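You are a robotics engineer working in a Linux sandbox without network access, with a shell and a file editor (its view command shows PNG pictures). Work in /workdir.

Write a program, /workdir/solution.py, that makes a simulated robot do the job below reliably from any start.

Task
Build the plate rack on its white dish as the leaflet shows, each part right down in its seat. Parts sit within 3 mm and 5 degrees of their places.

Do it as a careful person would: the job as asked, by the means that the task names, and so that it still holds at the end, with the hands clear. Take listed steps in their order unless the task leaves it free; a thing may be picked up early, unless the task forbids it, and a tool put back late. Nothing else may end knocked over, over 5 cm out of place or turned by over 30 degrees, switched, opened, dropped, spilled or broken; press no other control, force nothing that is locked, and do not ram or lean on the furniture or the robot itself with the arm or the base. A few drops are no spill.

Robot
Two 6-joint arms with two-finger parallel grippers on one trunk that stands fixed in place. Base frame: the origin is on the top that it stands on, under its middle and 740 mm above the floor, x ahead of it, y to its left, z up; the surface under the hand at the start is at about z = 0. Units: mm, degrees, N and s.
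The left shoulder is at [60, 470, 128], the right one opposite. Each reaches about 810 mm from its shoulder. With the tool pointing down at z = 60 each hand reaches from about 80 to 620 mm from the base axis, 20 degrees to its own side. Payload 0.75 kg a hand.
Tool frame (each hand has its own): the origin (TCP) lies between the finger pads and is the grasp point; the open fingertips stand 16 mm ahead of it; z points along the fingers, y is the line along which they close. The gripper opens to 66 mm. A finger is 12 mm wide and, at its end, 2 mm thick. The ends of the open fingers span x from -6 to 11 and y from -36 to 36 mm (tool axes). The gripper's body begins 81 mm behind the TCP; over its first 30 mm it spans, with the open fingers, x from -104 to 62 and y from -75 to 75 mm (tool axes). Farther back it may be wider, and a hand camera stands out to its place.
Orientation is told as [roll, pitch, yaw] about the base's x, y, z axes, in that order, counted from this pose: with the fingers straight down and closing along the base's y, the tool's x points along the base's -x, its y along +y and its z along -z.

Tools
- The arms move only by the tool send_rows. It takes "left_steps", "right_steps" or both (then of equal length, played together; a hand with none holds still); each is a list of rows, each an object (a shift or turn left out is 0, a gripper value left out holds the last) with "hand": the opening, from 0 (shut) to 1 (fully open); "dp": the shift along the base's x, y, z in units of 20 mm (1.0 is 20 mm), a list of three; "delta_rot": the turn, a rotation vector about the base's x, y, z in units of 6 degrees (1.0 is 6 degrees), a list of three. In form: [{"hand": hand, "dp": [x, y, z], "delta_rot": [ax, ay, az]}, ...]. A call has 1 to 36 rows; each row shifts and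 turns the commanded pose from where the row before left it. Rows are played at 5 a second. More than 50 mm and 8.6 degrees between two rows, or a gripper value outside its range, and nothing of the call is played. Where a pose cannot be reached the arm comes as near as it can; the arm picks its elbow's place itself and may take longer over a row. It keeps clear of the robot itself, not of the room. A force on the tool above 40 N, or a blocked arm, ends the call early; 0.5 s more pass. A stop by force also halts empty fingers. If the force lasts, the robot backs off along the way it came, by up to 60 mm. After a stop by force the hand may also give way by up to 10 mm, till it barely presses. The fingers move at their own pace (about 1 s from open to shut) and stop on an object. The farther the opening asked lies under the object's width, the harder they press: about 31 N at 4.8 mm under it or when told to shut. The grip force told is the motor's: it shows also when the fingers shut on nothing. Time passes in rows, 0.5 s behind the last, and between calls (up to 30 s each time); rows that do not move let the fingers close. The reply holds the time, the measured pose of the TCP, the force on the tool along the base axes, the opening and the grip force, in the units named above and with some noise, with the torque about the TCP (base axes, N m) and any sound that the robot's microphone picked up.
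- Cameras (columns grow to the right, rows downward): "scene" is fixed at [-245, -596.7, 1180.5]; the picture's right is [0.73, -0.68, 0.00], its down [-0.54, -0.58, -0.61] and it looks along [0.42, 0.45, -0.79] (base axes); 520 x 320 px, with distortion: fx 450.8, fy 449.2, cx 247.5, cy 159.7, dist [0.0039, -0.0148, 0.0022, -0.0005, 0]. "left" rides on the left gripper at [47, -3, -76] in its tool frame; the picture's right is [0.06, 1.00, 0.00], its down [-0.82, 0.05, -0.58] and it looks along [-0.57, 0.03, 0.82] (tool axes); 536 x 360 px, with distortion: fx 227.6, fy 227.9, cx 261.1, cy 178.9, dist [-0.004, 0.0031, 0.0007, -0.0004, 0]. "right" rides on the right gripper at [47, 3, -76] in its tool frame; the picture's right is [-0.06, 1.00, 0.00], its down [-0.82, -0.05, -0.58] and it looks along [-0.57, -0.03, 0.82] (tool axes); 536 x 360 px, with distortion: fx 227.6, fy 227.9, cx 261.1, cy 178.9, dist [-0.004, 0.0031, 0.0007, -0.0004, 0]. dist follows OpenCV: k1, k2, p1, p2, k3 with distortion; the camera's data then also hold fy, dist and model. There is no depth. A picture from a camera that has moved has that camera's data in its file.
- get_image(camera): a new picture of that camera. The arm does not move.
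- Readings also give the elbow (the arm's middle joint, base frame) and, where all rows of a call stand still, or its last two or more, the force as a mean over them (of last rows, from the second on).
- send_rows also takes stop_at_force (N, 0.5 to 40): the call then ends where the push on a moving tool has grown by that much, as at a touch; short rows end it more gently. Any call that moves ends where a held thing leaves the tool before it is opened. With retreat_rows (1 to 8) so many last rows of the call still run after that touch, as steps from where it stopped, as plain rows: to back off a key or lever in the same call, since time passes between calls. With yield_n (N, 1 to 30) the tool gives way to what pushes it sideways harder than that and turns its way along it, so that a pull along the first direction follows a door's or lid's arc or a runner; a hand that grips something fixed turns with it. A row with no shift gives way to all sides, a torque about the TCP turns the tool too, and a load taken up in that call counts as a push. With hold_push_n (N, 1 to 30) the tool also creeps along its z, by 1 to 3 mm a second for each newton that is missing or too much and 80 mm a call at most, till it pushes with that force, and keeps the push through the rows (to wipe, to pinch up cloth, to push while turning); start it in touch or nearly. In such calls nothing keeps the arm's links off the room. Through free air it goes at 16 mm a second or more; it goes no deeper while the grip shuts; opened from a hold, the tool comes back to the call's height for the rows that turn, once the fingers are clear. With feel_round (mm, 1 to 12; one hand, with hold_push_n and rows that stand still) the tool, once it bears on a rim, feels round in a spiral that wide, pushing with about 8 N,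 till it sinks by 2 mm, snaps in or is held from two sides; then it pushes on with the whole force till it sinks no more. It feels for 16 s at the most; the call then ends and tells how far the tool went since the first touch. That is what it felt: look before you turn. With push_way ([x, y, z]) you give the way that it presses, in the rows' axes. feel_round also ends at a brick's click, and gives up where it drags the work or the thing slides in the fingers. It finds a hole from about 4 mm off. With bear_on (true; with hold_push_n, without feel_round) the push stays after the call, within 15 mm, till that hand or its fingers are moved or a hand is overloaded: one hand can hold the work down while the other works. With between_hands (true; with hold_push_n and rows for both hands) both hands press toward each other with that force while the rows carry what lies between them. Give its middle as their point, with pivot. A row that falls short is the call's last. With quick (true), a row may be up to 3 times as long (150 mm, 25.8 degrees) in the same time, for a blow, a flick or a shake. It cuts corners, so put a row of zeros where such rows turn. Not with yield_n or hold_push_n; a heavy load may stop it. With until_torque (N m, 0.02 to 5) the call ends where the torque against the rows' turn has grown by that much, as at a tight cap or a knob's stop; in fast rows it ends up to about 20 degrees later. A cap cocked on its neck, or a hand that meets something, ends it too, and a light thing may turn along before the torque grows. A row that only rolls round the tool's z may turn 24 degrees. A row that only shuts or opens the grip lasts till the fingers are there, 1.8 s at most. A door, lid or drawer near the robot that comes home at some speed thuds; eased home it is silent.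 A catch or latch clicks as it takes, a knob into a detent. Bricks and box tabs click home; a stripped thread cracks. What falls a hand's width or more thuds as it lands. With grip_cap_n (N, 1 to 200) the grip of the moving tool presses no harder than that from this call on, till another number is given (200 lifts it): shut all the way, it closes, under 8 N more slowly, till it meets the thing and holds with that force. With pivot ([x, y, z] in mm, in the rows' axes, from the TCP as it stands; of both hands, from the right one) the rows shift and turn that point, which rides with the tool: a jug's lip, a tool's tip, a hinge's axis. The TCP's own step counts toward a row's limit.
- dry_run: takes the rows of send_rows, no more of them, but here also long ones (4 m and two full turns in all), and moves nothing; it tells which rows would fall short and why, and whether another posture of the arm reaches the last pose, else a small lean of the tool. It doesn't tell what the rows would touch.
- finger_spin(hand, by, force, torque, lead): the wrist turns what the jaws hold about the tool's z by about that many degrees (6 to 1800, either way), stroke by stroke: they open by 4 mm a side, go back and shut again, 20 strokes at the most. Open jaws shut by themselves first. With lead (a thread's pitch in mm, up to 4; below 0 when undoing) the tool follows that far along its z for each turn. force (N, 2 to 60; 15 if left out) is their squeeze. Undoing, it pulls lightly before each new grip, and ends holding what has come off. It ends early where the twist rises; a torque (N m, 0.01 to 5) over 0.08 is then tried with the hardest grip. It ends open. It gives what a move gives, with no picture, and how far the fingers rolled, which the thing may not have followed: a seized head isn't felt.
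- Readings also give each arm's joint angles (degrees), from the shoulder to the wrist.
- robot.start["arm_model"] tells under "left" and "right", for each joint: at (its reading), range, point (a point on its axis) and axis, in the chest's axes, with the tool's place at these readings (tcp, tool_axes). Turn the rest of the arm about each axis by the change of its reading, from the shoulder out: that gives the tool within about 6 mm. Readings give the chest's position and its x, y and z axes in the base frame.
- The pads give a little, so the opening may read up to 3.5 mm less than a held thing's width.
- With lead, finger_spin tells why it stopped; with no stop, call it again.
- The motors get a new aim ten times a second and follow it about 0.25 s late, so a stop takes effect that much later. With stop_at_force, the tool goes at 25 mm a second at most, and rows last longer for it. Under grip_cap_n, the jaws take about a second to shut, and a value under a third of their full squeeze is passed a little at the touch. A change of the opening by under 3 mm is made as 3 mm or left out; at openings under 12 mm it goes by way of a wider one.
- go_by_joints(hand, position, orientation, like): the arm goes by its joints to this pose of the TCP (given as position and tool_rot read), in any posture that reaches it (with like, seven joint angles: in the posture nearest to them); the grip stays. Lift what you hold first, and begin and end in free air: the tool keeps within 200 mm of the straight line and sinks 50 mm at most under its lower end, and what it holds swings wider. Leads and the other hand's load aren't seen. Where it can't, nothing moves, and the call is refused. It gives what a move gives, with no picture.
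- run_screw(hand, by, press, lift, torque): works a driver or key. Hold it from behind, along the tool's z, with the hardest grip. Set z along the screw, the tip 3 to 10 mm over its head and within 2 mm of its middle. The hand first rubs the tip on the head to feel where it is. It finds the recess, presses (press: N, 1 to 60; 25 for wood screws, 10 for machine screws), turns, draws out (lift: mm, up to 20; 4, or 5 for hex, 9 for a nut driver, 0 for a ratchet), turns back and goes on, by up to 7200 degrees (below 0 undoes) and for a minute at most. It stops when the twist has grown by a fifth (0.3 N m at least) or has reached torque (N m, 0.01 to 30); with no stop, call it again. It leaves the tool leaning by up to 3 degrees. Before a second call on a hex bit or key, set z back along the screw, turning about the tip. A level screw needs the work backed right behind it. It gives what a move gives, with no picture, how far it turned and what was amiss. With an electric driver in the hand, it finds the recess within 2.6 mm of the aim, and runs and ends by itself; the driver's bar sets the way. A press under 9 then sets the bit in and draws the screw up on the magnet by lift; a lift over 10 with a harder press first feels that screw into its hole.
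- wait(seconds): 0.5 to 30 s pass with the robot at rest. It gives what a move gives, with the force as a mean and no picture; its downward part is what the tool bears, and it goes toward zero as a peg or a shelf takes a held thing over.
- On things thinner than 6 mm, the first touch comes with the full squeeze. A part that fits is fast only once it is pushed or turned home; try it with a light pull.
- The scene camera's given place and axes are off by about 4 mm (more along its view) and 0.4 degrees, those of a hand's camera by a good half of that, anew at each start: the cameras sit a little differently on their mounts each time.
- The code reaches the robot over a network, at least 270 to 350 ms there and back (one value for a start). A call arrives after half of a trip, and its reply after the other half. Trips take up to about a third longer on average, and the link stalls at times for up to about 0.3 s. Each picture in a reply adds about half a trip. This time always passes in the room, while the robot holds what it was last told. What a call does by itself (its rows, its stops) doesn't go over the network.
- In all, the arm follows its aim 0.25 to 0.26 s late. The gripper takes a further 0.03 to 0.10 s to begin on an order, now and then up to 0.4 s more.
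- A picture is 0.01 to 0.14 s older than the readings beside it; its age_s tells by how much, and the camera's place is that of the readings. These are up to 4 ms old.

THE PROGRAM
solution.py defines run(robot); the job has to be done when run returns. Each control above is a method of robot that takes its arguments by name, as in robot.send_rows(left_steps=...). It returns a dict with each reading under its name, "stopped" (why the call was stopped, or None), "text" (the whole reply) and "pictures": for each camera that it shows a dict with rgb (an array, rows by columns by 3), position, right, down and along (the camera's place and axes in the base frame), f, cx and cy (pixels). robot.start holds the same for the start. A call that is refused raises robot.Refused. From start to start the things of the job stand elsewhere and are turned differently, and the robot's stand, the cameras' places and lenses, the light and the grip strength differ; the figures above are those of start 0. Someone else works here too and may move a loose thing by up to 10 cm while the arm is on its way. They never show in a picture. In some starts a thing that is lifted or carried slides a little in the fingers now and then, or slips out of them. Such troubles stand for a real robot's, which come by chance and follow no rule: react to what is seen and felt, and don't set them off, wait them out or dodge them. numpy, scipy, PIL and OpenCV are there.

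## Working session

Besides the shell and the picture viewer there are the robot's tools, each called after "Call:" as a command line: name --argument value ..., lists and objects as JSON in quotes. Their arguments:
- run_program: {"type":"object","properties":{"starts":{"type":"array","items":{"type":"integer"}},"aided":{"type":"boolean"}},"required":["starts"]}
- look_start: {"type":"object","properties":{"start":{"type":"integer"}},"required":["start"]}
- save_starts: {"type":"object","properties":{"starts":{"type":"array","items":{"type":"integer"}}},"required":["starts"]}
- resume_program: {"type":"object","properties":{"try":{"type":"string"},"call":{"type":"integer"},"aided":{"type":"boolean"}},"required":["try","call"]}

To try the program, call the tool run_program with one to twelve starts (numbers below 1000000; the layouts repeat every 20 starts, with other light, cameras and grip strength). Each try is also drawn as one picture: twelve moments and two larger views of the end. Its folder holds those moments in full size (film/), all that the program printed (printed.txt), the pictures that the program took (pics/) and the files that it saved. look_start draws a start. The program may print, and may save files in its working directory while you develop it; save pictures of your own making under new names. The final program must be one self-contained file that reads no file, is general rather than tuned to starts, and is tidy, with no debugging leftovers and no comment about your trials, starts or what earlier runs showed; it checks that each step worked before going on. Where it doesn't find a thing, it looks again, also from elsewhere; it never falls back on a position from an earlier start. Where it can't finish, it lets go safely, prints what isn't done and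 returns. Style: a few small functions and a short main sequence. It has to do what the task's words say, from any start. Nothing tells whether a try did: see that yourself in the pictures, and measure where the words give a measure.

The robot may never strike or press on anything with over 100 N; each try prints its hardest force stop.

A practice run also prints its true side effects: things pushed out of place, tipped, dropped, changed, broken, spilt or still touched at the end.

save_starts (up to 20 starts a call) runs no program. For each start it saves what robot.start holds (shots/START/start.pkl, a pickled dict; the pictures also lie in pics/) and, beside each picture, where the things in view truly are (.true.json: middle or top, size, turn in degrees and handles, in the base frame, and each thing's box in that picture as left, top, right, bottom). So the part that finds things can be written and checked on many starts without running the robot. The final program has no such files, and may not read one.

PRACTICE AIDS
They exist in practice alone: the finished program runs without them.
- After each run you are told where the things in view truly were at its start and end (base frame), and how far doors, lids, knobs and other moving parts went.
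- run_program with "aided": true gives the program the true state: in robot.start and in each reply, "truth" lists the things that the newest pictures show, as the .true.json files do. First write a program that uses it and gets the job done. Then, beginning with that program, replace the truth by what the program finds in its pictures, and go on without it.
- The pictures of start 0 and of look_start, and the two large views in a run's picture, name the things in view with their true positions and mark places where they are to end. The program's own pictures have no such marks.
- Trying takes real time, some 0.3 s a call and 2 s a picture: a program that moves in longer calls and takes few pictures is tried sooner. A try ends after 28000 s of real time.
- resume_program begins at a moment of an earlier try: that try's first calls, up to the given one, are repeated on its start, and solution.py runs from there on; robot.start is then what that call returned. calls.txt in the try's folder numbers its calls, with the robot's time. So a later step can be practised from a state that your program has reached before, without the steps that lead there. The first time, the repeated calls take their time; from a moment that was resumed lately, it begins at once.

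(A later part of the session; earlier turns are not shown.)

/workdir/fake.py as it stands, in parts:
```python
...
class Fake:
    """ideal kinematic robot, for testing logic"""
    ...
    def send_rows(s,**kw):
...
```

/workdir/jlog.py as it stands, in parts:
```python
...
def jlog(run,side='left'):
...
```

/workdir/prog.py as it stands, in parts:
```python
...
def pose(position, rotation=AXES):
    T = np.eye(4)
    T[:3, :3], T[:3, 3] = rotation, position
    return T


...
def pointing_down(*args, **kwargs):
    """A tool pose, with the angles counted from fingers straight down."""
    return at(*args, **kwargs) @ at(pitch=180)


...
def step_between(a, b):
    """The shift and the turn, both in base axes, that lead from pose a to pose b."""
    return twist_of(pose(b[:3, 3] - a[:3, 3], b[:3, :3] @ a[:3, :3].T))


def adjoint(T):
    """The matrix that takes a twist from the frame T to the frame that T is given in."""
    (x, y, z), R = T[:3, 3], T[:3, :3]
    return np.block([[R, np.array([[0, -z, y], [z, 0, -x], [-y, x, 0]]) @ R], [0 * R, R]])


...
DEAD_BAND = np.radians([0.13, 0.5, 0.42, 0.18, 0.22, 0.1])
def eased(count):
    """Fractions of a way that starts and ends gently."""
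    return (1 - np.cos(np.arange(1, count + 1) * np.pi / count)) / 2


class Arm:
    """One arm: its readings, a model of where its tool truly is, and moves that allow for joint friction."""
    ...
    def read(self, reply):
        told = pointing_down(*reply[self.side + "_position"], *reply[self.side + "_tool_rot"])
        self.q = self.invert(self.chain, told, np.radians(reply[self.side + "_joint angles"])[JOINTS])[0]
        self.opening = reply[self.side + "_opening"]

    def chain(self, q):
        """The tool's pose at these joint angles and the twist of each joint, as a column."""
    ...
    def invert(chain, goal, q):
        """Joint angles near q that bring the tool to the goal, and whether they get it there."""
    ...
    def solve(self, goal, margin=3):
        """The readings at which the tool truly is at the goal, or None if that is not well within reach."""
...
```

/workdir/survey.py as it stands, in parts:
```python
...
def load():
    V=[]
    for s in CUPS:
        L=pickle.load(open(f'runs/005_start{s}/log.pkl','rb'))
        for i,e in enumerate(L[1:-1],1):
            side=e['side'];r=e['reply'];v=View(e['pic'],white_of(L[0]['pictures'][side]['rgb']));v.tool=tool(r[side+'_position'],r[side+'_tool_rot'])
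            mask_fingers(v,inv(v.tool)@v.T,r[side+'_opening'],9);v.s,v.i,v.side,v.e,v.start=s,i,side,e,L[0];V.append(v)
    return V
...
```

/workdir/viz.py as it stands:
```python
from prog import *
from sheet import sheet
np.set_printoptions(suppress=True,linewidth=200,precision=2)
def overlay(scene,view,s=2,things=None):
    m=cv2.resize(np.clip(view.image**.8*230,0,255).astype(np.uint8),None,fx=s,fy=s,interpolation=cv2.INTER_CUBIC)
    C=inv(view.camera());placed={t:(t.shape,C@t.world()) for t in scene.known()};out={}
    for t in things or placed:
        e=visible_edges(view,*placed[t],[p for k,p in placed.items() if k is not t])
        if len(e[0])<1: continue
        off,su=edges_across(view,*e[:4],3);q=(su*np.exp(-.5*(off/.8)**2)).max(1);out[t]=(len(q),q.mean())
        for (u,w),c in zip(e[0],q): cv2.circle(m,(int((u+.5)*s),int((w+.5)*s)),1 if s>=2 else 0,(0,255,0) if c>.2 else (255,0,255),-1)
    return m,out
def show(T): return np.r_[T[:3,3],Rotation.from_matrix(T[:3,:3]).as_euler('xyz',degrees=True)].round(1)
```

```bash
cd /workdir && export OMP_NUM_THREADS=1 && cat > j2.py <<'E'
from jlog import *
run=sys.argv[1];out,a=jlog(run);R=pickle.load(open(f'runs/{run}/rec.pkl','rb'));p=out[0]
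for e in out:
    if e[1] and int(sys.argv[2])<=e[0]<=int(sys.argv[3]):
        o=R[e[0]-1][2];T,tw,_=a.chain(np.radians(e[3]));J=adjoint(pose(-T[:3,3]))@tw
        tau=-(J[:3].T@np.array(o['left_ft_force'])/1000+J[3:].T@np.array(o['left_ft_torque']))
        C=a.chain(np.radians(e[2]))[0]
        print('%3d %2d'%e[:2],'dq',' '.join('%5.2f'%x for x in e[3]-p[3]),'| lag',' '.join('%5.2f'%x for x in e[2]-e[3]),'| tau',' '.join('%5.2f'%x for x in tau),'| dx',(step_between(T,C)*[1,1,1,57,57,57]).round(1))
    p=e
E
python j2.py 010_start3 43 99; python - <<'E'
import pickle
R=pickle.load(open('/workdir/runs/010_start3/rec.pkl','rb'));print(R[50][1],R[50][2])
E
```

```text
 43 36 dq 52.51 32.95 -60.34 -21.62 25.39 145.62 | lag -0.06 -1.22 -0.11  0.34 -0.01  0.10 | tau  0.17  0.45  1.11  0.19  1.12 -0.00 | dx [-0.3 -0.7 12.9 -1.4 -0.2  0.1]
 44  3 dq  0.02 -1.15  7.69  0.17 -6.15  1.15 | lag -0.08 -1.18 -1.65  0.57  1.13 -0.20 | tau -0.05 -0.31  1.31  0.08  1.68 -0.00 | dx [-0.2 -2.4 20.5 -1.8 -0.1  0. ]
 46  2 dq -0.45 -0.02 -0.94  1.19  1.21 -0.55 | lag -0.29  1.25 -3.18  0.50  1.71 -0.32 | tau  0.11 -1.48 -1.74 -0.05 -1.09  0.02 | dx [ 2.4 -2.6  4.  -0.4  0.4  0.2]
 47  3 dq -0.05  1.42 -1.21  0.15  0.79 -0.12 | lag -0.30  1.06 -2.63  0.52  1.54 -0.28 | tau -0.33 -1.24 -1.64 -0.19 -1.18 -0.04 | dx [ 2.  -1.6  2.9 -0.2  0.5  0.2]
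 48  2 dq -0.03  0.60 -0.67  0.14  0.54 -0.14 | lag -0.28  0.57 -1.97  0.43  0.99 -0.11 | tau -0.13 -0.97 -1.57 -0.12 -1.26 -0.04 | dx [ 2.2 -1.7  4.5 -0.5  0.2  0.3]
 49  2 dq  0.04  0.16  0.44 -0.08 -0.39  0.22 | lag -0.31 -0.97 -1.06  0.08  0.50  0.01 | tau -0.13  0.15  0.86 -0.02  0.95  0.02 | dx [ 3.6 -1.2 15.6 -1.5 -0.5  0.4]
 51  2 dq -0.01 -0.21  1.46 -0.25 -1.24  0.46 | lag -0.29 -1.10 -1.65  0.28  0.80 -0.34 | tau -0.38  0.06  1.47 -0.04  1.66  0.01 | dx [ 3.3 -2.6 19.9 -1.8 -0.5  0.1]
 52  2 dq  0.01 -0.12 -1.51  0.13  0.76 -0.51 | lag -0.29 -1.19 -1.39  0.67  0.70 -0.30 | tau  0.16 -1.48 -0.94  0.02 -0.19  0.03 | dx [ 1.7 -2.4 19.4 -2.  -0.1  0.1]
 53  2 dq -0.03 -0.29  1.99  0.21 -1.15  0.28 | lag -0.26 -1.01 -1.78  0.51  1.03 -0.26 | tau -0.11 -1.39 -0.33 -0.04  0.47 -0.00 | dx [ 2.1 -2.6 19.5 -1.8 -0.2  0.1]
 54  2 dq  0.00  0.05 -0.79  0.02  0.70 -0.39 | lag  0.02  0.07 -2.64  0.01  1.30 -0.17 | tau  0.15 -1.15 -0.79 -0.03 -0.22  0.01 | dx [ 1.4 -4.  13.4 -1.2 -0.5 -0. ]
 56  2 dq  0.02  0.03  0.25 -0.39 -0.48  0.21 | lag  0.05  0.17 -1.80  0.28  0.93  0.17 | tau -0.57  0.07  0.87 -0.18  0.93  0.03 | dx [-0.3 -3.1  7.7 -0.8 -0.   0.2]
 57  2 dq  0.03 -0.03  0.69  0.26 -0.52  0.30 | lag  0.05  0.30 -2.05  0.57  1.03  0.10 | tau  0.27 -0.50 -0.44  0.10 -0.23  0.04 | dx [-1.1 -3.9  7.6 -0.9  0.3  0.2]
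 58  2 dq  0.02 -0.05  0.22  0.01 -0.48  0.04 | lag  0.03  0.37 -1.82  0.19  1.05  0.14 | tau -0.11 -0.06  0.49  0.01  0.56  0.03 | dx [ 0.  -2.5  5.9 -0.5  0.   0.2]
 59  2 dq -0.00  0.09 -0.15  0.00  0.06 -0.01 | lag  0.03  0.30 -1.24  0.19  0.55  0.22 | tau -0.04 -0.56 -0.33 -0.02 -0.08  0.03 | dx [-0.1 -2.3  3.5 -0.5  0.   0.3]
 61  3 dq  0.18  0.03 -2.78 -0.13  2.42  0.11 | lag -0.14  0.15 -2.19  0.38  1.24 -0.57 | tau  0.23 -1.19 -1.40 -0.03 -0.92 -0.03 | dx [ 1.1 -2.3 10.  -0.8  0.  -0.3]
 63  2 dq -0.21  0.05  0.40  0.45  0.62 -0.63 | lag -0.40  0.42 -1.63  0.44  0.82 -0.46 | tau  0.36 -0.53 -0.69  0.13 -0.47  0.02 | dx [ 3.1 -0.9  4.2 -0.5  0.3  0. ]
 64  2 dq -0.03  0.12 -0.95 -0.25 -0.45 -0.04 | lag -0.39  0.51 -1.68  0.12  0.48 -0.41 | tau -0.23 -1.65 -1.96 -0.22 -1.35 -0.01 | dx [ 4.5 -1.6  3.8 -0.6 -0.2  0. ]
 65  2 dq  0.02  0.11  0.93 -0.23 -0.46  0.26 | lag -0.40  0.53 -1.18  0.34  0.95 -0.43 | tau  0.21 -0.09 -0.20  0.01 -0.14  0.01 | dx [2.7 1.2 0.6 0.2 0.4 0.1]
 66  2 dq -0.02 -0.09 -0.05  0.31  0.74 -0.44 | lag -0.40  0.65 -2.10  0.56  1.03 -0.36 | tau  0.39 -0.88 -1.37  0.10 -1.08 -0.01 | dx [ 3.  -1.6  4.4 -0.6  0.4  0.2]
 68  2 dq -0.10  0.27  1.28 -0.07 -1.37  0.48 | lag -0.29  0.45 -1.56  0.03  0.74 -0.19 | tau  0.03  0.22  0.42  0.02  0.33  0.02 | dx [ 3.5 -0.9  3.7 -0.3 -0.1  0.2]
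 69  2 dq  0.05 -0.14 -1.44 -0.38  0.92  0.05 | lag  0.01 -0.56 -1.19  0.26  0.33 -0.23 | tau -0.21 -0.60  0.29 -0.09  0.68 -0.02 | dx [ 0.2 -3.3 12.1 -1.4 -0.3 -0.2]
 70  2 dq -0.01 -0.00  2.37  0.43 -1.84 -0.31 | lag  0.07 -0.58 -1.83  0.35  1.07 -0.15 | tau -0.05  0.65  1.69  0.00  1.51  0.03 | dx [-0.6 -3.7 15.5 -1.4 -0.2 -0.1]
 71  2 dq  0.13 -0.20 -1.93 -0.56  1.36  0.47 | lag  0.00 -0.41 -1.73  0.36  0.96 -0.20 | tau  0.14 -1.32 -1.12 -0.05 -0.50  0.03 | dx [-0.2 -2.9 13.3 -1.2 -0.1 -0.1]
 73  3 dq -0.06 -0.03  2.57  0.42 -1.92 -0.10 | lag -0.22  0.75 -2.29  0.45  1.56 -0.29 | tau -0.08  1.82  1.87 -0.03  1.03 -0.03 | dx [ 1.3 -1.3  4.3 -0.1  0.4  0.1]
 74  2 dq  0.03  0.16 -1.31 -0.08  1.37  0.18 | lag -0.22  0.74 -2.08  0.01  0.92 -0.14 | tau -0.04 -0.28 -0.96 -0.10 -1.00 -0.00 | dx [ 3.2 -2.   3.5 -0.4 -0.2  0.2]
 75  2 dq  0.04  0.21  0.38 -0.39 -0.41  0.05 | lag -0.26  0.55 -1.17  0.39  0.44 -0.11 | tau -0.35  0.28  0.25 -0.02  0.10  0.04 | dx [ 2.  -1.2  0.5 -0.3  0.3  0.2]
 76  2 dq -0.07  0.05  0.57  0.29 -0.82  0.09 | lag -0.19 -0.48 -1.30  0.46  0.81 -0.12 | tau  0.43  1.30  1.99  0.16  1.50  0.04 | dx [ 1.2 -1.8 11.7 -1.1  0.1  0.2]
 77  2 dq  0.09 -0.09  0.17 -0.19 -0.14  0.11 | lag -0.28 -0.37 -1.05  0.29  0.51 -0.16 | tau -0.84  0.85  0.75 -0.43  0.32 -0.01 | dx [ 2.6 -1.3  9.2 -0.9 -0.1  0.2]
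 78  3 dq  0.03 -0.22  0.52 -0.12 -0.56 -0.02 | lag -0.31 -0.07 -0.77  0.75  0.20  0.01 | tau  0.07  1.97  1.33  0.03  0.30  0.06 | dx [ 1.3 -1.6  4.5 -0.9  0.5  0.4]
 80  3 dq  0.00 -0.04 -2.37  0.10  3.08 -0.43 | lag -0.23 -0.27 -2.66  0.42  1.13 -0.31 | tau -0.02 -1.65 -1.16 -0.07 -0.32  0.00 | dx [ 2.6 -4.2 16.9 -1.8 -0.3  0.1]
 82  3 dq  0.65 -0.47  2.30 -2.16 -2.61  1.29 | lag  0.11 -0.80 -2.19 -0.04  1.22 -0.22 | tau -0.15 -0.07  1.29  0.02  1.51  0.03 | dx [ 0.6 -4.  20.  -1.6 -0.7 -0.1]
 83  2 dq  0.18 -0.33 -0.41 -0.55  0.80 -0.31 | lag -0.01 -0.90 -2.61  0.42  1.16 -0.20 | tau  0.33 -1.40 -0.48  0.05  0.33 -0.01 | dx [ 0.7 -5.4 23.  -2.3 -0.5  0. ]
 84  2 dq -0.02 -0.04 -1.03  0.65 -0.11  0.23 | lag -0.34 -1.02 -1.58  0.48  0.50 -0.07 | tau  0.80 -0.97 -0.42  0.23  0.10  0.03 | dx [ 3.1 -3.  18.8 -2.1 -0.3  0.3]
 85  2 dq -0.18  0.00  0.69 -0.06 -0.22 -0.15 | lag -0.22 -1.15 -0.61  0.02  0.48 -0.15 | tau -0.14 -0.18  0.97 -0.05  1.22 -0.02 | dx [ 2.5 -0.2 14.9 -1.2 -0.5  0.2]
 87  2 dq  0.05 -0.02  1.47 -0.09 -1.08  0.36 | lag  0.02 -1.18 -0.93  0.09  0.44 -0.00 | tau  0.32 -0.06  1.37  0.11  1.56 -0.04 | dx [ 0.6 -2.7 17.  -1.6 -0.5  0.1]
 88  2 dq  0.10 -0.02 -0.04 -0.04 -0.42  0.28 | lag -0.08 -1.22 -1.91  0.52  0.82 -0.30 | tau -0.38 -1.07 -0.16 -0.19  0.42 -0.00 | dx [ 0.8 -4.6 22.6 -2.3 -0.4 -0.1]
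 89  2 dq  0.04 -0.23 -0.59  0.08  0.93 -0.21 | lag -0.46 -1.04 -1.48  0.51  0.62 -0.54 | tau -0.32 -1.07 -0.66 -0.16 -0.09 -0.02 | dx [ 4.  -2.  18.3 -1.8 -0.2  0. ]
 90  2 dq -0.06 -0.01  0.55  0.00 -0.56 -0.06 | lag -0.51  0.12 -0.87  0.51  0.30 -0.55 | tau  0.27 -1.18 -1.65 -0.05 -1.15 -0.02 | dx [ 3.9 -0.2  3.2 -0.5  0.3  0. ]
 92  2 dq -0.10  0.07 -0.00  0.05 -0.30 -0.02 | lag -0.49  0.15 -0.34  0.48 -0.08 -0.17 | tau -0.06  0.61  0.56  0.01  0.22  0.03 | dx [ 3.5  0.3  0.  -0.4  0.3  0.3]
 93  2 dq -0.14  0.09  0.82 -0.01 -0.92  0.03 | lag -0.34  0.15 -0.33  0.09  0.11  0.04 | tau -0.02 -0.31  0.11 -0.05  0.24 -0.03 | dx [ 3.1  0.7  0.2 -0.1  0.1  0.4]
 94  2 dq -0.01  0.02  0.24 -0.01 -0.25  0.14 | lag -0.07  0.16 -0.17  0.09 -0.08 -0.01 | tau  0.05 -0.73 -0.42 -0.05 -0.09 -0.01 | dx [ 0.6 -0.5 -0.8 -0.1  0.1  0.1]
 95  2 dq  0.01  0.09  0.38 -0.03 -0.43  0.29 | lag -0.07  0.11 -0.15  0.11 -0.08 -0.20 | tau -0.59 -0.13 -0.11 -0.21 -0.11  0.01 | dx [ 0.6 -0.5 -0.3 -0.1  0.1 -0.1]
 96  2 dq  0.02 -0.06  1.18 -0.05 -1.04  0.03 | lag -0.10  0.22 -0.95  0.14  0.54 -0.14 | tau -0.07  3.35  2.32  0.07  0.55  0.02 | dx [ 1.  -1.1  2.8 -0.2  0.1  0.1]
 97  2 dq  0.03 -0.25  0.53 -0.13 -0.52  0.10 | lag -0.13  0.59 -0.74  0.25  0.22 -0.06 | tau -0.08  6.46  3.52  0.28  0.04 -0.04 | dx [ 0.9 -1.  -2.1 -0.   0.3  0.1]
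 98  3 dq  0.04 -0.21  0.43 -0.13 -0.48 -0.01 | lag -0.17  0.93 -0.49  0.71 -0.11  0.13 | tau  0.19  6.48  2.99  0.35 -0.55 -0.02 | dx [-0.3 -1.1 -7.2  0.   0.8  0.3]
{'left_steps': [{'dp': [0.007277279634467959, 0.004951406360760302, -0.032286225457852424], 'delta_rot': [-0.02777653199804893, -0.009113106514513867, -0.0006819046646157699]}, {'dp': [0.008979165732398542, -0.015704473594988146, -0.0007174822680340754], 'delta_rot': [-0.038238863839295964, -0.019903948706373013, -0.0019451846498663083]}]} {'stopped': None, 'clock': 141.1, 'left_position': [303.4, -60.0, 67.0], 'left_tool_rot': [-0.2, -8.4, 1.0], 'left_ft_force': [3.0, -8.1, -0.7], 'left_ft_torque': [0.06, 0.0, 0.0], 'left_opening': 17.4, 'left_finger_force': 33.0, 'left_joint angles': [68.0, 51.5, 0.0, 39.2, -7.8, 86.2, 69.3], 'left_elbow': [162.0, 217.9, 268.0], 'right_position': [213.7, -398.7, 278.0], 'right_tool_rot': [-0.4, 3.6, -2.6], 'right_ft_force': [0.1, 0.1, 0.1], 'right_ft_torque': [0.01, 0.0, 0.01], 'right_opening': 66.0, 'right_finger_force': 0.1, 'right_joint angles': [23.4, -32.6, 0.0, 110.2, 1.3, 105.8, 26.3], 'right_elbow': [-41.9, -514.0, 413.0], "left joints allow a turn about the tool's z of": [240.0, -100.0], 'chest position': [0.1, 0.1, 128.0], 'chest axes': [[1.0, 0.0, 0.0], [0.0, 1.0, 0.0], [0.0, 0.0, 1.0]], 'truth': [{'name': 'cross bar', 'centre': [421.0, 314.0, 36.0], 'size': [190.0, 18.0, 40.0], 'yaw': -90.0, 'tilt': 0, 'foot_top_z': [16.0, 56.0]}, {'name': 'cross bar', 'centre': [304.0, -59.0, 51.0], 'size': [190.0, 18.0, 40.0], 'yaw': 0.0, 'tilt': 0, 'foot_top_z': [30.0, 71.0]}, {'name': 'long rail', 'centre': [446.0, -1.0, 34.0], 'size': [250.0, 16.0, 36.0], 'yaw': -90.0, 'tilt': 0, 'foot_top_z': [16.0, 52.0]}, {'name': 'long rail', 'centre': [492.0, -1.0, 34.0], 'size': [250.0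, 16.0, 36.0], 'yaw': -90.0, 'tilt': 0, 'foot_top_z': [16.0, 52.0]}, {'name': 'plate hoop', 'centre': [291.0, 404.0, 69.0], 'size': [6.0, 98.0, 99.0], 'yaw': -90.0, 'tilt': 0, 'foot_top_z': [20.0, 119.0]}, {'name': 'plate hoop', 'centre': [291.0, 368.0, 69.0], 'size': [6.0, 98.0, 99.0], 'yaw': -90.0, 'tilt': 0, 'foot_top_z': [20.0, 119.0]}, {'name': 'plate hoop', 'centre': [291.0, 332.0, 69.0], 'size': [6.0, 98.0, 99.0], 'yaw': -90.0, 'tilt': 0, 'foot_top_z': [20.0, 119.0]}, {'name': 'plate hoop', 'centre': [291.0, 296.0, 69.0], 'size': [6.0, 98.0, 99.0], 'yaw': -90.0, 'tilt': 0, 'foot_top_z': [20.0, 119.0]}, {'name': 'plate hoop', 'centre': [291.0, 260.0, 69.0], 'size': [6.0, 98.0, 99.0], 'yaw': -90.0, 'tilt': 0, 'foot_top_z': [20.0, 119.0]}, {'name': 'plate hoop', 'centre': [291.0, 224.0, 69.0], 'size': [6.0, 98.0, 99.0], 'yaw': -90.0, 'tilt': 0, 'foot_top_z': [20.0, 119.0]}, {'name': 'glass peg', 'centre': [451.0, -239.0, 75.0], 'size': [10.0, 10.0, 110.0], 'yaw': -90.0, 'tilt': 0, 'foot_top_z': [20.0, 130.0]}, {'name': 'glass peg', 'centre': [451.0, -287.0, 75.0], 'size': [10.0, 10.0, 110.0], 'yaw': -90.0, 'tilt': 0, 'foot_top_z': [20.0, 130.0]}, {'name': 'glass peg', 'centre': [451.0, -335.0, 75.0], 'size': [10.0, 10.0, 110.0], 'yaw': -90.0, 'tilt': 0, 'foot_top_z': [20.0, 130.0]}, {'name': 'glass peg', 'centre': [451.0, -383.0, 75.0], 'size': [10.0, 10.0, 110.0], 'yaw': -90.0, 'tilt': 0, 'foot_top_z': [20.0, 130.0]}, {'name': 'cutlery cup', 'centre': [259.0, -250.0, 59.0], 'size': [56.0, 130.0, 85.0], 'yaw': 112.0, 'tilt': 0, 'foot_top_z': [16.0, 101.0]}, {'name': 'cup divider', 'centre': [299.0, -366.0, 66.0], 'size': [49.0, 4.0, 100.0], 'yaw': -90.0, 'tilt': 3, 'foot_top_z': [16.0, 116.0]}], 'pictures': {}}
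```

```bash
cd /workdir && tail -n 45 runs/006_start3/solution.py | cut -c1-200; echo ------; tail -n 40 runs/007_start3/solution.py | cut -c1-200; ls runs/007_start3; head -c 1500 runs/007_start3/printed.txt
```

```text
    def ik(s,T,q):
        q=np.array(q,float);W=np.array([1,1,1,200,200,200.])
        for _ in range(60):
            F,J,_=s.fk(q,True)
            e=np.r_[T[:3,3]-F[:3,3],R2rv(T[:3,:3]@F[:3,:3].T)]*W
            if np.linalg.norm(e)<1e-3: break
            J=J*W[:,None]
            d=np.linalg.solve(J.T@J+np.eye(6)*4,J.T@e)
            q=np.clip(q+d*min(1,.3/np.abs(d).max()),s.lim[:,0],s.lim[:,1])
        return q,np.linalg.norm(e)
class Arm:
    def __init__(s, robot, side):
        s.r, s.side = robot, side
        s.last = robot.start; s.kin=Kin(robot.start,side)
        s.cmd = s.read()
    def read(s): return tool(s.last[s.side+'_position'],s.last[s.side+'_tool_rot'])
    def q(s): return np.radians(np.array(s.last[s.side+'_joint angles'])[J6])
    def rows(s, T, hand=None, step=35., ang=8.):
        d = T[:3,3]-s.cmd[:3,3]; rv = np.degrees(R2rv(T[:3,:3]@s.cmd[:3,:3].T))
        n = int(max(1, np.ceil(np.linalg.norm(d)/step), np.ceil(np.linalg.norm(rv)/ang)))
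        row = {'dp': list(d/n/20), 'delta_rot': list(rv/n/6)}
        if hand is not None: row['hand'] = hand
        s.cmd=T.copy()
        return [dict(row) for _ in range(n)]
    def go(s, T, hand=None, step=35., **k):
        rows = s.rows(T, hand, step)
        s.last = s.r.send_rows(**{s.side+'_steps': rows}, **k)
        return s.last
def run(robot):
    A=[Arm(robot,'left'),Arm(robot,'right')];LOG=[];rng=np.random.default_rng(1)
    def send(rows):
        r=robot.send_rows(left_steps=rows[0],right_steps=rows[1])
        for a in A: a.last=r
    def qq(a): return a.kin.ik(a.read(),a.q())[0]
    for P in (([300,130,170],[0,-10,0]),([290,300,200],[-25,0,0])):
        T=[tool(P[0],P[1]),tool(np.array(P[0])*[1,-1,1],np.array(P[1])*[-1,1,-1])]
        R=[a.rows(t) for a,t in zip(A,T)];n=max(map(len,R));send([r+[{}]*(n-len(r)) for r in R])
        base=[a.kin.ik(a.cmd,a.q())[0] for a in A]
        seq=[.4,.8,1.2,1.6,2,2,1.6,1.2,.8,.4,0,-.4,-.8,-.8,0,1,2,0,-2,0]
        seq=[np.full(6,s)*[1,1,-1,1,1,1] for s in seq]+[rng.normal(size=6)*1.3 for _ in range(16)]
        for i,s in enumerate(seq):
            n=1+(i%3==2)*2
            send([a.rows(a.kin.fk(b+np.radians(s)),step=50)[:1] and None or None for a,b in []] or [[{'dp':list(np.array(r['dp'])*len(rr)/n),'delta_rot':list(np.array(r['delta_rot'])*len(rr)/n)}]*n fo
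            LOG.append([(s,np.degrees(qq(a)-b),n) for a,b in zip(A,base)])
    pickle.dump(LOG,open('log.pkl','wb'))
------
            J=J*W[:,None]
            d=np.linalg.solve(J.T@J+np.eye(6)*4,J.T@e)
            q=np.clip(q+d*min(1,.3/np.abs(d).max()),s.lim[:,0],s.lim[:,1])
        return q,np.linalg.norm(e)
class Arm:
    def __init__(s, robot, side):
        s.r, s.side = robot, side
        s.last = robot.start; s.kin=Kin(robot.start,side)
        s.cmd = s.read()
    def read(s): return tool(s.last[s.side+'_position'],s.last[s.side+'_tool_rot'])
    def q(s): return np.radians(np.array(s.last[s.side+'_joint angles'])[J6])
    def rows(s, T, hand=None, step=35., ang=8.):
        d = T[:3,3]-s.cmd[:3,3]; rv = np.degrees(R2rv(T[:3,:3]@s.cmd[:3,:3].T))
        n = int(max(1, np.ceil(np.linalg.norm(d)/step), np.ceil(np.linalg.norm(rv)/ang)))
        row = {'dp': list(d/n/20), 'delta_rot': list(rv/n/6)}
        if hand is not None: row['hand'] = hand
        s.cmd=T.copy()
        return [dict(row) for _ in range(n)]
    def go(s, T, hand=None, step=35., **k):
        rows = s.rows(T, hand, step)
        s.last = s.r.send_rows(**{s.side+'_steps': rows}, **k)
        return s.last
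def run(robot):
    A=[Arm(robot,'left'),Arm(robot,'right')];LOG=[];rng=np.random.default_rng(1)
    def go(T,n=1):
        R=[a.rows(t) for a,t in zip(A,T)];n=max(n,*map(len,R))
        R=[[{k:list(np.array(v)*len(r)/n) for k,v in r[0].items()}]*n for r in R]
        r=robot.send_rows(left_steps=R[0],right_steps=R[1])
        for a in A: a.last=r
        return n
    def qq(a): return a.kin.ik(a.read(),a.q())[0]
    for P in (([300,130,170],[0,-10,0]),([290,300,200],[-25,0,0])):
        go([tool(P[0],P[1]),tool(np.array(P[0])*[1,-1,1],np.array(P[1])*[-1,1,-1])])
        base=[a.kin.ik(a.cmd,a.q())[0] for a in A]
        seq=[.4,.8,1.2,1.6,2,2,1.6,1.2,.8,.4,0,-.4,-.8,-.8,0,1,2,0,-2,0]
        seq=[np.full(6,s)*[1,1,-1,1,1,1] for s in seq]+[rng.normal(size=6)*1.0 for _ in range(16)]
        for i,s in enumerate(seq):
            n=go([a.kin.fk(b+np.radians(s)) for a,b in zip(A,base)],1+(i%3==2)*2)
            LOG.append([(s,np.degrees(qq(a)-b),n) for a,b in zip(A,base)])
    pickle.dump(LOG,open('log.pkl','wb'))
calls.txt
film
film.png
log.pkl
pics
printed.txt
solution.py
```

```bash
cd /workdir && export OMP_NUM_THREADS=1 && cat > exp1.py <<'E'
import pickle
def run(robot):
    A=[Arm(robot,s,None) for s in('left','right')];L=[];rng=np.random.default_rng(1)
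    def play(tag,paths):
        R=[]
        for a,path in zip(A,paths):
            rows=[]
            for q in path:
                b,a.command=a.command,a.chain(q)[0];st=step_between(b,a.command)/np.repeat([20,np.radians(6)],3)
                rows.append({'dp':st[:3].tolist(),'delta_rot':st[3:].tolist()})
            R.append(rows)
        r=robot.send_rows(left_steps=R[0],right_steps=R[1])
        for a in A:a.read(r)
        L.append((tag,[(np.degrees(p[-1]),np.degrees(a.q),r[a.side+'_ft_force'],r[a.side+'_ft_torque'],r[a.side+'_joint angles']) for a,p in zip(A,paths)],r['clock']))
    def goto(Ts):
        Q=[a.solve(T) for a,T in zip(A,Ts)]
        play('go',[[a.q+f*(q-a.q) for f in eased(30)] for a,q in zip(A,Q)]);return Q
    goto([pointing_down(298,100,200,0,-10,0),pointing_down(290,-350,220,0,0,0)])
    Ts=[pointing_down(298,-62,120,0,-10,0),pointing_down(290,-350,200,0,0,0)]
    Q=goto(Ts)
    for i in range(4): play('zero',[[q] for q in Q])
    tri=lambda n:np.r_[1:n+1,n-1:-n-1:-1,-n+1:1]
    for k in tri(14): play('joint',[[q+np.radians(.12*k)*np.array([1,1,-1,1,1,1])] for q in Q])
    for name,d in (('z',[0,0,1]),('x',[1,0,0]),('y',[0,1,0])):
        for k in tri(10):
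            play(name,[[a.invert(a.chain,pose(np.array(d)*k*1.0)@T,q)[0]] for a,T,q in zip(A,Ts,Q)])
    for name,prof in (('plain',np.zeros(6)),('d2',1.2*.75**np.arange(10)*(-1)**np.arange(10)),('d4',np.linspace(1.3,0,16)*np.cos(np.arange(16)*np.pi/2)),('d6',np.linspace(1.2,0,24)*np.sin(np.arange(24)*np.pi/3)),('one',np.r_[-2,-2,-2,np.linspace(-2,0,10)])):
        for i in range(8):
            o=np.radians(rng.normal(size=6)*.6)
            play('kick',[[q+np.radians(rng.normal(size=6)*.8)]*2 for q in Q])
            play(name,[[q+o+p*2*DEAD_BAND for p in np.r_[prof,0]] for q in Q])
    pickle.dump((L,robot.start['arm_model']),open('log.pkl','wb'))
E
cat prog.py exp1.py > solution.py
```

```text
(no output)
```

Call:
run_program --starts '[3,7]'

```text
start 3: the program crashed; ended at 7 s after 1 calls; force stops 0; side effects: none; picture: runs/011_start3/film.png
truly, at the start (base frame, mm): cross bar middle [421.0, 314.0, 36.0], turned -90.0 degrees; cross bar middle [476.0, 314.0, 36.0], turned -90.0 degrees; long rail middle [446.0, -1.0, 34.0], turned -90.0 degrees; long rail middle [492.0, -1.0, 34.0], turned -90.0 degrees; plate hoop middle [291.0, 404.0, 69.0], turned -90.0 degrees; plate hoop middle [291.0, 368.0, 69.0], turned -90.0 degrees; plate hoop middle [291.0, 332.0, 69.0], turned -90.0 degrees; plate hoop middle [291.0, 296.0, 69.0], turned -90.0 degrees; plate hoop middle [291.0, 260.0, 69.0], turned -90.0 degrees; plate hoop middle [291.0, 224.0, 69.0], turned -90.0 degrees; glass peg middle [451.0, -239.0, 75.0], turned -90.0 degrees; glass peg middle [451.0, -287.0, 75.0], turned -90.0 degrees; glass peg middle [451.0, -335.0, 75.0], turned -90.0 degrees; glass peg middle [451.0, -383.0, 75.0], turned -90.0 degrees; cutlery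 cup middle [259.0, -250.0, 59.0], turned 112.0 degrees; cup divider middle [299.0, -366.0, 66.0], turned -90.0 degrees
truly, at the end (base frame, mm): cross bar middle [421.0, 314.0, 36.0], turned -90.0 degrees; cross bar middle [476.0, 314.0, 36.0], turned -90.0 degrees; long rail middle [446.0, -1.0, 34.0], turned -90.0 degrees; long rail middle [492.0, -1.0, 34.0], turned -90.0 degrees; plate hoop middle [291.0, 404.0, 69.0], turned -90.0 degrees; plate hoop middle [291.0, 368.0, 69.0], turned -90.0 degrees; plate hoop middle [291.0, 332.0, 69.0], turned -90.0 degrees; plate hoop middle [291.0, 296.0, 69.0], turned -90.0 degrees; plate hoop middle [291.0, 260.0, 69.0], turned -90.0 degrees; plate hoop middle [291.0, 224.0, 69.0], turned -90.0 degrees; glass peg middle [451.0, -239.0, 75.0], turned -90.0 degrees; glass peg middle [451.0, -287.0, 75.0], turned -90.0 degrees; glass peg middle [451.0, -335.0, 75.0], turned -90.0 degrees; glass peg middle [451.0, -383.0, 75.0], turned -90.0 degrees; cutlery cup middle [259.0, -250.0, 59.0], turned 112.0 degrees; cup divider middle [299.0, -366.0, 66.0], turned -90.0 degrees
Traceback (most recent call last):
  File "solution.py", line 1161, in run
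    Q=goto(Ts)
  File "solution.py", line 1158, in goto
    play('go',[[a.q+f*(q-a.q) for f in eased(30)] for a,q in zip(A,Q)]);return Q
                       ~^~~~
TypeError: unsupported operand type(s) for -: 'NoneType' and 'float'

start 7: the program crashed; ended at 374 s after 250 calls; force stops 0; side effects: none; picture: runs/011_start7/film.png
truly, at the start (base frame, mm): cross bar middle [421.0, 314.0, 36.0], turned -90.0 degrees; cross bar middle [457.0, 246.0, 36.0], turned 90.0 degrees; long rail middle [446.0, -1.0, 34.0], turned -90.0 degrees; long rail middle [492.0, -1.0, 34.0], turned -90.0 degrees; plate hoop middle [291.0, 404.0, 69.0], turned -90.0 degrees; plate hoop middle [291.0, 368.0, 69.0], turned -90.0 degrees; plate hoop middle [291.0, 332.0, 69.0], turned -90.0 degrees; plate hoop middle [291.0, 296.0, 69.0], turned -90.0 degrees; plate hoop middle [291.0, 260.0, 69.0], turned -90.0 degrees; plate hoop middle [291.0, 224.0, 69.0], turned -90.0 degrees; glass peg middle [451.0, -239.0, 75.0], turned -90.0 degrees; glass peg middle [451.0, -287.0, 75.0], turned -90.0 degrees; glass peg middle [451.0, -335.0, 75.0], turned -90.0 degrees; glass peg middle [451.0, -383.0, 75.0], turned -90.0 degrees; cutlery cup middle [372.0, -320.0, 59.0], turned 3.0 degrees; cup divider middle [299.0, -366.0, 66.0], turned -90.0 degrees
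truly, at the end (base frame, mm): cross bar middle [421.0, 314.0, 36.0], turned -90.0 degrees; cross bar middle [457.0, 246.0, 36.0], turned 90.0 degrees; long rail middle [446.0, -1.0, 34.0], turned -90.0 degrees; long rail middle [492.0, -1.0, 34.0], turned -90.0 degrees; plate hoop middle [291.0, 404.0, 69.0], turned -90.0 degrees; plate hoop middle [291.0, 368.0, 69.0], turned -90.0 degrees; plate hoop middle [291.0, 332.0, 69.0], turned -90.0 degrees; plate hoop middle [291.0, 296.0, 69.0], turned -90.0 degrees; plate hoop middle [291.0, 260.0, 69.0], turned -90.0 degrees; plate hoop middle [291.0, 224.0, 69.0], turned -90.0 degrees; glass peg middle [451.0, -239.0, 75.0], turned -90.0 degrees; glass peg middle [451.0, -287.0, 75.0], turned -90.0 degrees; glass peg middle [451.0, -335.0, 75.0], turned -90.0 degrees; glass peg middle [451.0, -383.0, 75.0], turned -90.0 degrees; cutlery cup middle [372.0, -320.0, 59.0], turned 3.0 degrees; cup divider middle [299.0, -366.0, 66.0], turned -90.0 degrees
Traceback (most recent call last):
  File "solution.py", line 1172, in run
    play(name,[[q+o+p*2*DEAD_BAND for p in np.r_[prof,0]] for q in Q])
    ~~~~^^^^^^^^^^^^^^^^^^^^^^^^^^^^^^^^^^^^^^^^^^^^^^^^^^^^^^^^^^^^^^
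  File "solution.py", line 1153, in play
    r=robot.send_rows(left_steps=R[0],right_steps=R[1])
Refused: row 1 steps farther than a row can; nothing moved
```

```bash
cd /workdir && export OMP_NUM_THREADS=1 && python - <<'E'
s=open('exp1.py').read()
s=s.replace("def run(robot):\n    A=[Arm(robot,s,None) for s in('left','right')];L=[];","L=[]\ndef run(robot):\n    try: run2(robot)\n    finally: pickle.dump((L,robot.start['arm_model']),open('log.pkl','wb'))\ndef run2(robot):\n    A=[Arm(robot,s,None) for s in('left','right')];")
s=s.replace("pointing_down(298,-62,120,0,-10,0)","pointing_down(298,-50,105,0,-10,0)").replace("a.solve(T)","a.solve(T,margin=-5)")
s=s.replace("[[q+np.radians(rng.normal(size=6)*.8)]*2 for q in Q]","[[q,q+np.radians(rng.uniform(-1,1,size=6)*1.2)] for q in Q]")
s=s.replace("o=np.radians(rng.normal(size=6)*.6)","o=np.radians(rng.uniform(-1,1,size=6)*.8)").replace("np.r_[prof,0]","np.r_[0,prof,0]").replace("1.2*.75**","1.0*.75**").replace("np.r_[-2,-2,-2,np","np.r_[-1,-2,-2,np")
open('exp1.py','w').write(s)
E
cat prog.py exp1.py > solution.py; python - <<'E'
from fake import *
import solution
for s in (3,7):
    f=Fake(pickle.load(open(f'shots/{s}/start.pkl','rb')));solution.run(f);print(f.rows,f.calls)
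E
```

```text
1904 262
1904 262
```

Call:
run_program --starts '[3,7]'

```text
start 3: the program ran to its end; ended at 406 s after 262 calls; force stops 0; side effects: none; picture: runs/012_start3/film.png
truly, at the start (base frame, mm): cross bar middle [421.0, 314.0, 36.0], turned -90.0 degrees; cross bar middle [476.0, 314.0, 36.0], turned -90.0 degrees; long rail middle [446.0, -1.0, 34.0], turned -90.0 degrees; long rail middle [492.0, -1.0, 34.0], turned -90.0 degrees; plate hoop middle [291.0, 404.0, 69.0], turned -90.0 degrees; plate hoop middle [291.0, 368.0, 69.0], turned -90.0 degrees; plate hoop middle [291.0, 332.0, 69.0], turned -90.0 degrees; plate hoop middle [291.0, 296.0, 69.0], turned -90.0 degrees; plate hoop middle [291.0, 260.0, 69.0], turned -90.0 degrees; plate hoop middle [291.0, 224.0, 69.0], turned -90.0 degrees; glass peg middle [451.0, -239.0, 75.0], turned -90.0 degrees; glass peg middle [451.0, -287.0, 75.0], turned -90.0 degrees; glass peg middle [451.0, -335.0, 75.0], turned -90.0 degrees; glass peg middle [451.0, -383.0, 75.0], turned -90.0 degrees; cutlery cup middle [259.0, -250.0, 59.0], turned 112.0 degrees; cup divider middle [299.0, -366.0, 66.0], turned -90.0 degrees
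truly, at the end (base frame, mm): cross bar middle [421.0, 314.0, 36.0], turned -90.0 degrees; cross bar middle [476.0, 314.0, 36.0], turned -90.0 degrees; long rail middle [446.0, -1.0, 34.0], turned -90.0 degrees; long rail middle [492.0, -1.0, 34.0], turned -90.0 degrees; plate hoop middle [291.0, 404.0, 69.0], turned -90.0 degrees; plate hoop middle [291.0, 368.0, 69.0], turned -90.0 degrees; plate hoop middle [291.0, 332.0, 69.0], turned -90.0 degrees; plate hoop middle [291.0, 296.0, 69.0], turned -90.0 degrees; plate hoop middle [291.0, 260.0, 69.0], turned -90.0 degrees; plate hoop middle [291.0, 224.0, 69.0], turned -90.0 degrees; glass peg middle [451.0, -239.0, 75.0], turned -90.0 degrees; glass peg middle [451.0, -287.0, 75.0], turned -90.0 degrees; glass peg middle [451.0, -335.0, 75.0], turned -90.0 degrees; glass peg middle [451.0, -383.0, 75.0], turned -90.0 degrees; cutlery cup middle [259.0, -250.0, 59.0], turned 112.0 degrees; cup divider middle [299.0, -366.0, 66.0], turned -90.0 degrees

start 7: the program ran to its end; ended at 417 s after 262 calls; force stops 0; side effects: none; picture: runs/012_start7/film.png
truly, at the start (base frame, mm): cross bar middle [421.0, 314.0, 36.0], turned -90.0 degrees; cross bar middle [457.0, 246.0, 36.0], turned 90.0 degrees; long rail middle [446.0, -1.0, 34.0], turned -90.0 degrees; long rail middle [492.0, -1.0, 34.0], turned -90.0 degrees; plate hoop middle [291.0, 404.0, 69.0], turned -90.0 degrees; plate hoop middle [291.0, 368.0, 69.0], turned -90.0 degrees; plate hoop middle [291.0, 332.0, 69.0], turned -90.0 degrees; plate hoop middle [291.0, 296.0, 69.0], turned -90.0 degrees; plate hoop middle [291.0, 260.0, 69.0], turned -90.0 degrees; plate hoop middle [291.0, 224.0, 69.0], turned -90.0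 degrees; glass peg middle [451.0, -239.0, 75.0], turned -90.0 degrees; glass peg middle [451.0, -287.0, 75.0], turned -90.0 degrees; glass peg middle [451.0, -335.0, 75.0], turned -90.0 degrees; glass peg middle [451.0, -383.0, 75.0], turned -90.0 degrees; cutlery cup middle [372.0, -320.0, 59.0], turned 3.0 degrees; cup divider middle [299.0, -366.0, 66.0], turned -90.0 degrees
truly, at the end (base frame, mm): cross bar middle [421.0, 314.0, 36.0], turned -90.0 degrees; cross bar middle [457.0, 246.0, 36.0], turned 90.0 degrees; long rail middle [446.0, -1.0, 34.0], turned -90.0 degrees; long rail middle [492.0, -1.0, 34.0], turned -90.0 degrees; plate hoop middle [291.0, 404.0, 69.0], turned -90.0 degrees; plate hoop middle [291.0, 368.0, 69.0], turned -90.0 degrees; plate hoop middle [291.0, 332.0, 69.0], turned -90.0 degrees; plate hoop middle [291.0, 296.0, 69.0], turned -90.0 degrees; plate hoop middle [291.0, 260.0, 69.0], turned -90.0 degrees; plate hoop middle [291.0, 224.0, 69.0], turned -90.0 degrees; glass peg middle [451.0, -287.0, 75.0], turned -90.0 degrees; glass peg middle [451.0, -335.0, 75.0], turned -90.0 degrees; glass peg middle [451.0, -383.0, 75.0], turned -90.0 degrees; cutlery cup middle [372.0, -320.0, 59.0], turned 3.0 degrees; cup divider middle [299.0, -366.0, 66.0], turned -90.0 degrees; rack dish middle [306.0, -1.0, 24.0], turned -90.0 degrees
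```

```bash
cd /workdir && export OMP_NUM_THREADS=1 && python -c "import matplotlib; print(matplotlib.__version__)"; cat > plot.py <<'E'
import cv2,numpy as np
COL=[(200,0,0),(0,150,0),(0,0,220),(0,150,200),(180,0,180),(90,90,90)]
def panel(series,title,w=420,h=200,xy=False):
    m=np.full((h,w,3),255,np.uint8)
    S=[(np.asarray(s[0]),np.asarray(s[1])) if xy else (np.arange(len(s)),np.asarray(s)) for s in series]
    X=np.concatenate([s[0] for s in S]);Y=np.concatenate([s[1] for s in S]);x0,x1,y0,y1=X.min(),X.max()+1e-9,Y.min(),Y.max()+1e-9
    f=lambda x,y:np.c_[40+(x-x0)/(x1-x0)*(w-50),h-15-(y-y0)/(y1-y0)*(h-35)].astype(np.int32)
    if y0<0<y1: cv2.polylines(m,[f(np.array([x0,x1]),np.zeros(2))],False,(200,200,200))
    for s,c in zip(S,COL):
        P=f(*s);cv2.polylines(m,[P],False,c,1,cv2.LINE_AA)
        for p in P: cv2.circle(m,tuple(map(int,p)),1,c,-1)
    cv2.putText(m,title,(45,12),0,.42,(0,0,0));cv2.putText(m,'%.2f'%y1,(0,25),0,.38,(0,0,0));cv2.putText(m,'%.2f'%y0,(0,h-12),0,.38,(0,0,0))
    return m
def grid(P,cols,out):
    while len(P)%cols:P.append(P[0]*0)
    cv2.imwrite(out,np.vstack([np.hstack(P[i:i+cols]) for i in range(0,len(P),cols)]))
E
cat > j3.py <<'E'
import pickle,sys
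from plot import *
np.set_printoptions(suppress=True,linewidth=200,precision=2)
L,_=pickle.load(open(f'runs/{sys.argv[1]}/log.pkl','rb'));P=[]
for j in range(6):
  for k in (0,1):
    E=[e for e in L if e[0] in('zero','joint','z','x','y')]
    c=np.array([e[1][k][0][j] for e in E]);q=np.array([e[1][k][1][j] for e in E])
    P.append(panel([c-c[0],q-c[0]],'arm%d joint %d cmd(blue) q(green)'%(k,j),750,165))
grid(P,2,'v/a.png')
for name in('plain','d2','d4','d6','one'):
  for k in (0,1):
    D=np.array([e[1][k][1]-e[1][k][0] for e in L if e[0]==name]);print(name,k,D.mean(0),D.std(0))
E
python j3.py 012_start3; python j3.py 012_start7 ; python j3.py 012_start3 >/dev/null
```

```text
plain 0 [ 0.13  0.57  1.01 -0.38 -0.43  0.1 ] [0.13 0.3  0.32 0.2  0.2  0.19]
plain 1 [-0.44 -0.47  0.03  0.6   0.51 -0.53] [0.18 0.29 0.26 0.14 0.2  0.16]
d2 0 [ 0.25  0.46  1.26 -0.46 -0.52  0.13] [0.04 0.28 0.36 0.05 0.27 0.07]
d2 1 [-0.64 -0.35 -0.21  0.56  0.61 -0.63] [0.12 0.07 0.07 0.07 0.11 0.19]
d4 0 [ 0.19  0.4   1.21 -0.41 -0.44  0.14] [0.05 0.21 0.28 0.05 0.31 0.14]
d4 1 [-0.8  -0.46 -0.3   0.5   0.6  -0.88] [0.13 0.07 0.12 0.05 0.14 0.17]
d6 0 [ 0.18  0.1   1.33 -0.44 -0.44  0.14] [0.06 0.18 0.36 0.07 0.3  0.15]
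d6 1 [-0.79 -0.59 -0.21  0.46  0.73 -0.78] [0.04 0.09 0.13 0.08 0.14 0.15]
one 0 [ 0.04 -0.55  1.08 -0.46 -0.51  0.17] [0.08 0.14 0.26 0.09 0.22 0.16]
one 1 [-0.88 -0.97 -0.69  0.43  0.59 -0.79] [0.13 0.1  0.11 0.08 0.16 0.18]
plain 0 [ 0.07  0.48  1.35 -0.22 -0.51 -0.06] [0.07 0.34 0.64 0.14 0.32 0.18]
plain 1 [-0.25 -0.19 -0.03  0.57  0.22 -0.48] [0.16 0.28 0.29 0.05 0.21 0.18]
d2 0 [ 0.16  0.19  1.28 -0.29 -0.63  0.04] [0.06 0.25 0.51 0.06 0.32 0.12]
d2 1 [-0.46 -0.13 -0.34  0.45  0.47 -0.52] [0.1  0.17 0.13 0.07 0.17 0.14]
d4 0 [ 0.13  0.17  1.01 -0.24 -0.39 -0.02] [0.08 0.2  0.25 0.09 0.2  0.1 ]
d4 1 [-0.71 -0.27 -0.23  0.48  0.46 -0.74] [0.09 0.13 0.09 0.07 0.12 0.2 ]
d6 0 [ 0.14  0.11  1.28 -0.27 -0.41 -0.  ] [0.07 0.28 0.39 0.07 0.24 0.11]
d6 1 [-0.63 -0.25 -0.37  0.38  0.59 -0.63] [0.1  0.19 0.05 0.06 0.09 0.25]
one 0 [-0.06 -0.68  1.05 -0.28 -0.47 -0.09] [0.06 0.19 0.28 0.09 0.19 0.11]
one 1 [-0.75 -0.71 -0.76  0.33  0.53 -0.85] [0.14 0.12 0.19 0.07 0.18 0.12]Traceback (most recent call last):
  File "<string>", line 1, in <module>
    import matplotlib; print(matplotlib.__version__)
    ^^^^^^^^^^^^^^^^^
ModuleNotFoundError: No module named 'matplotlib'
```

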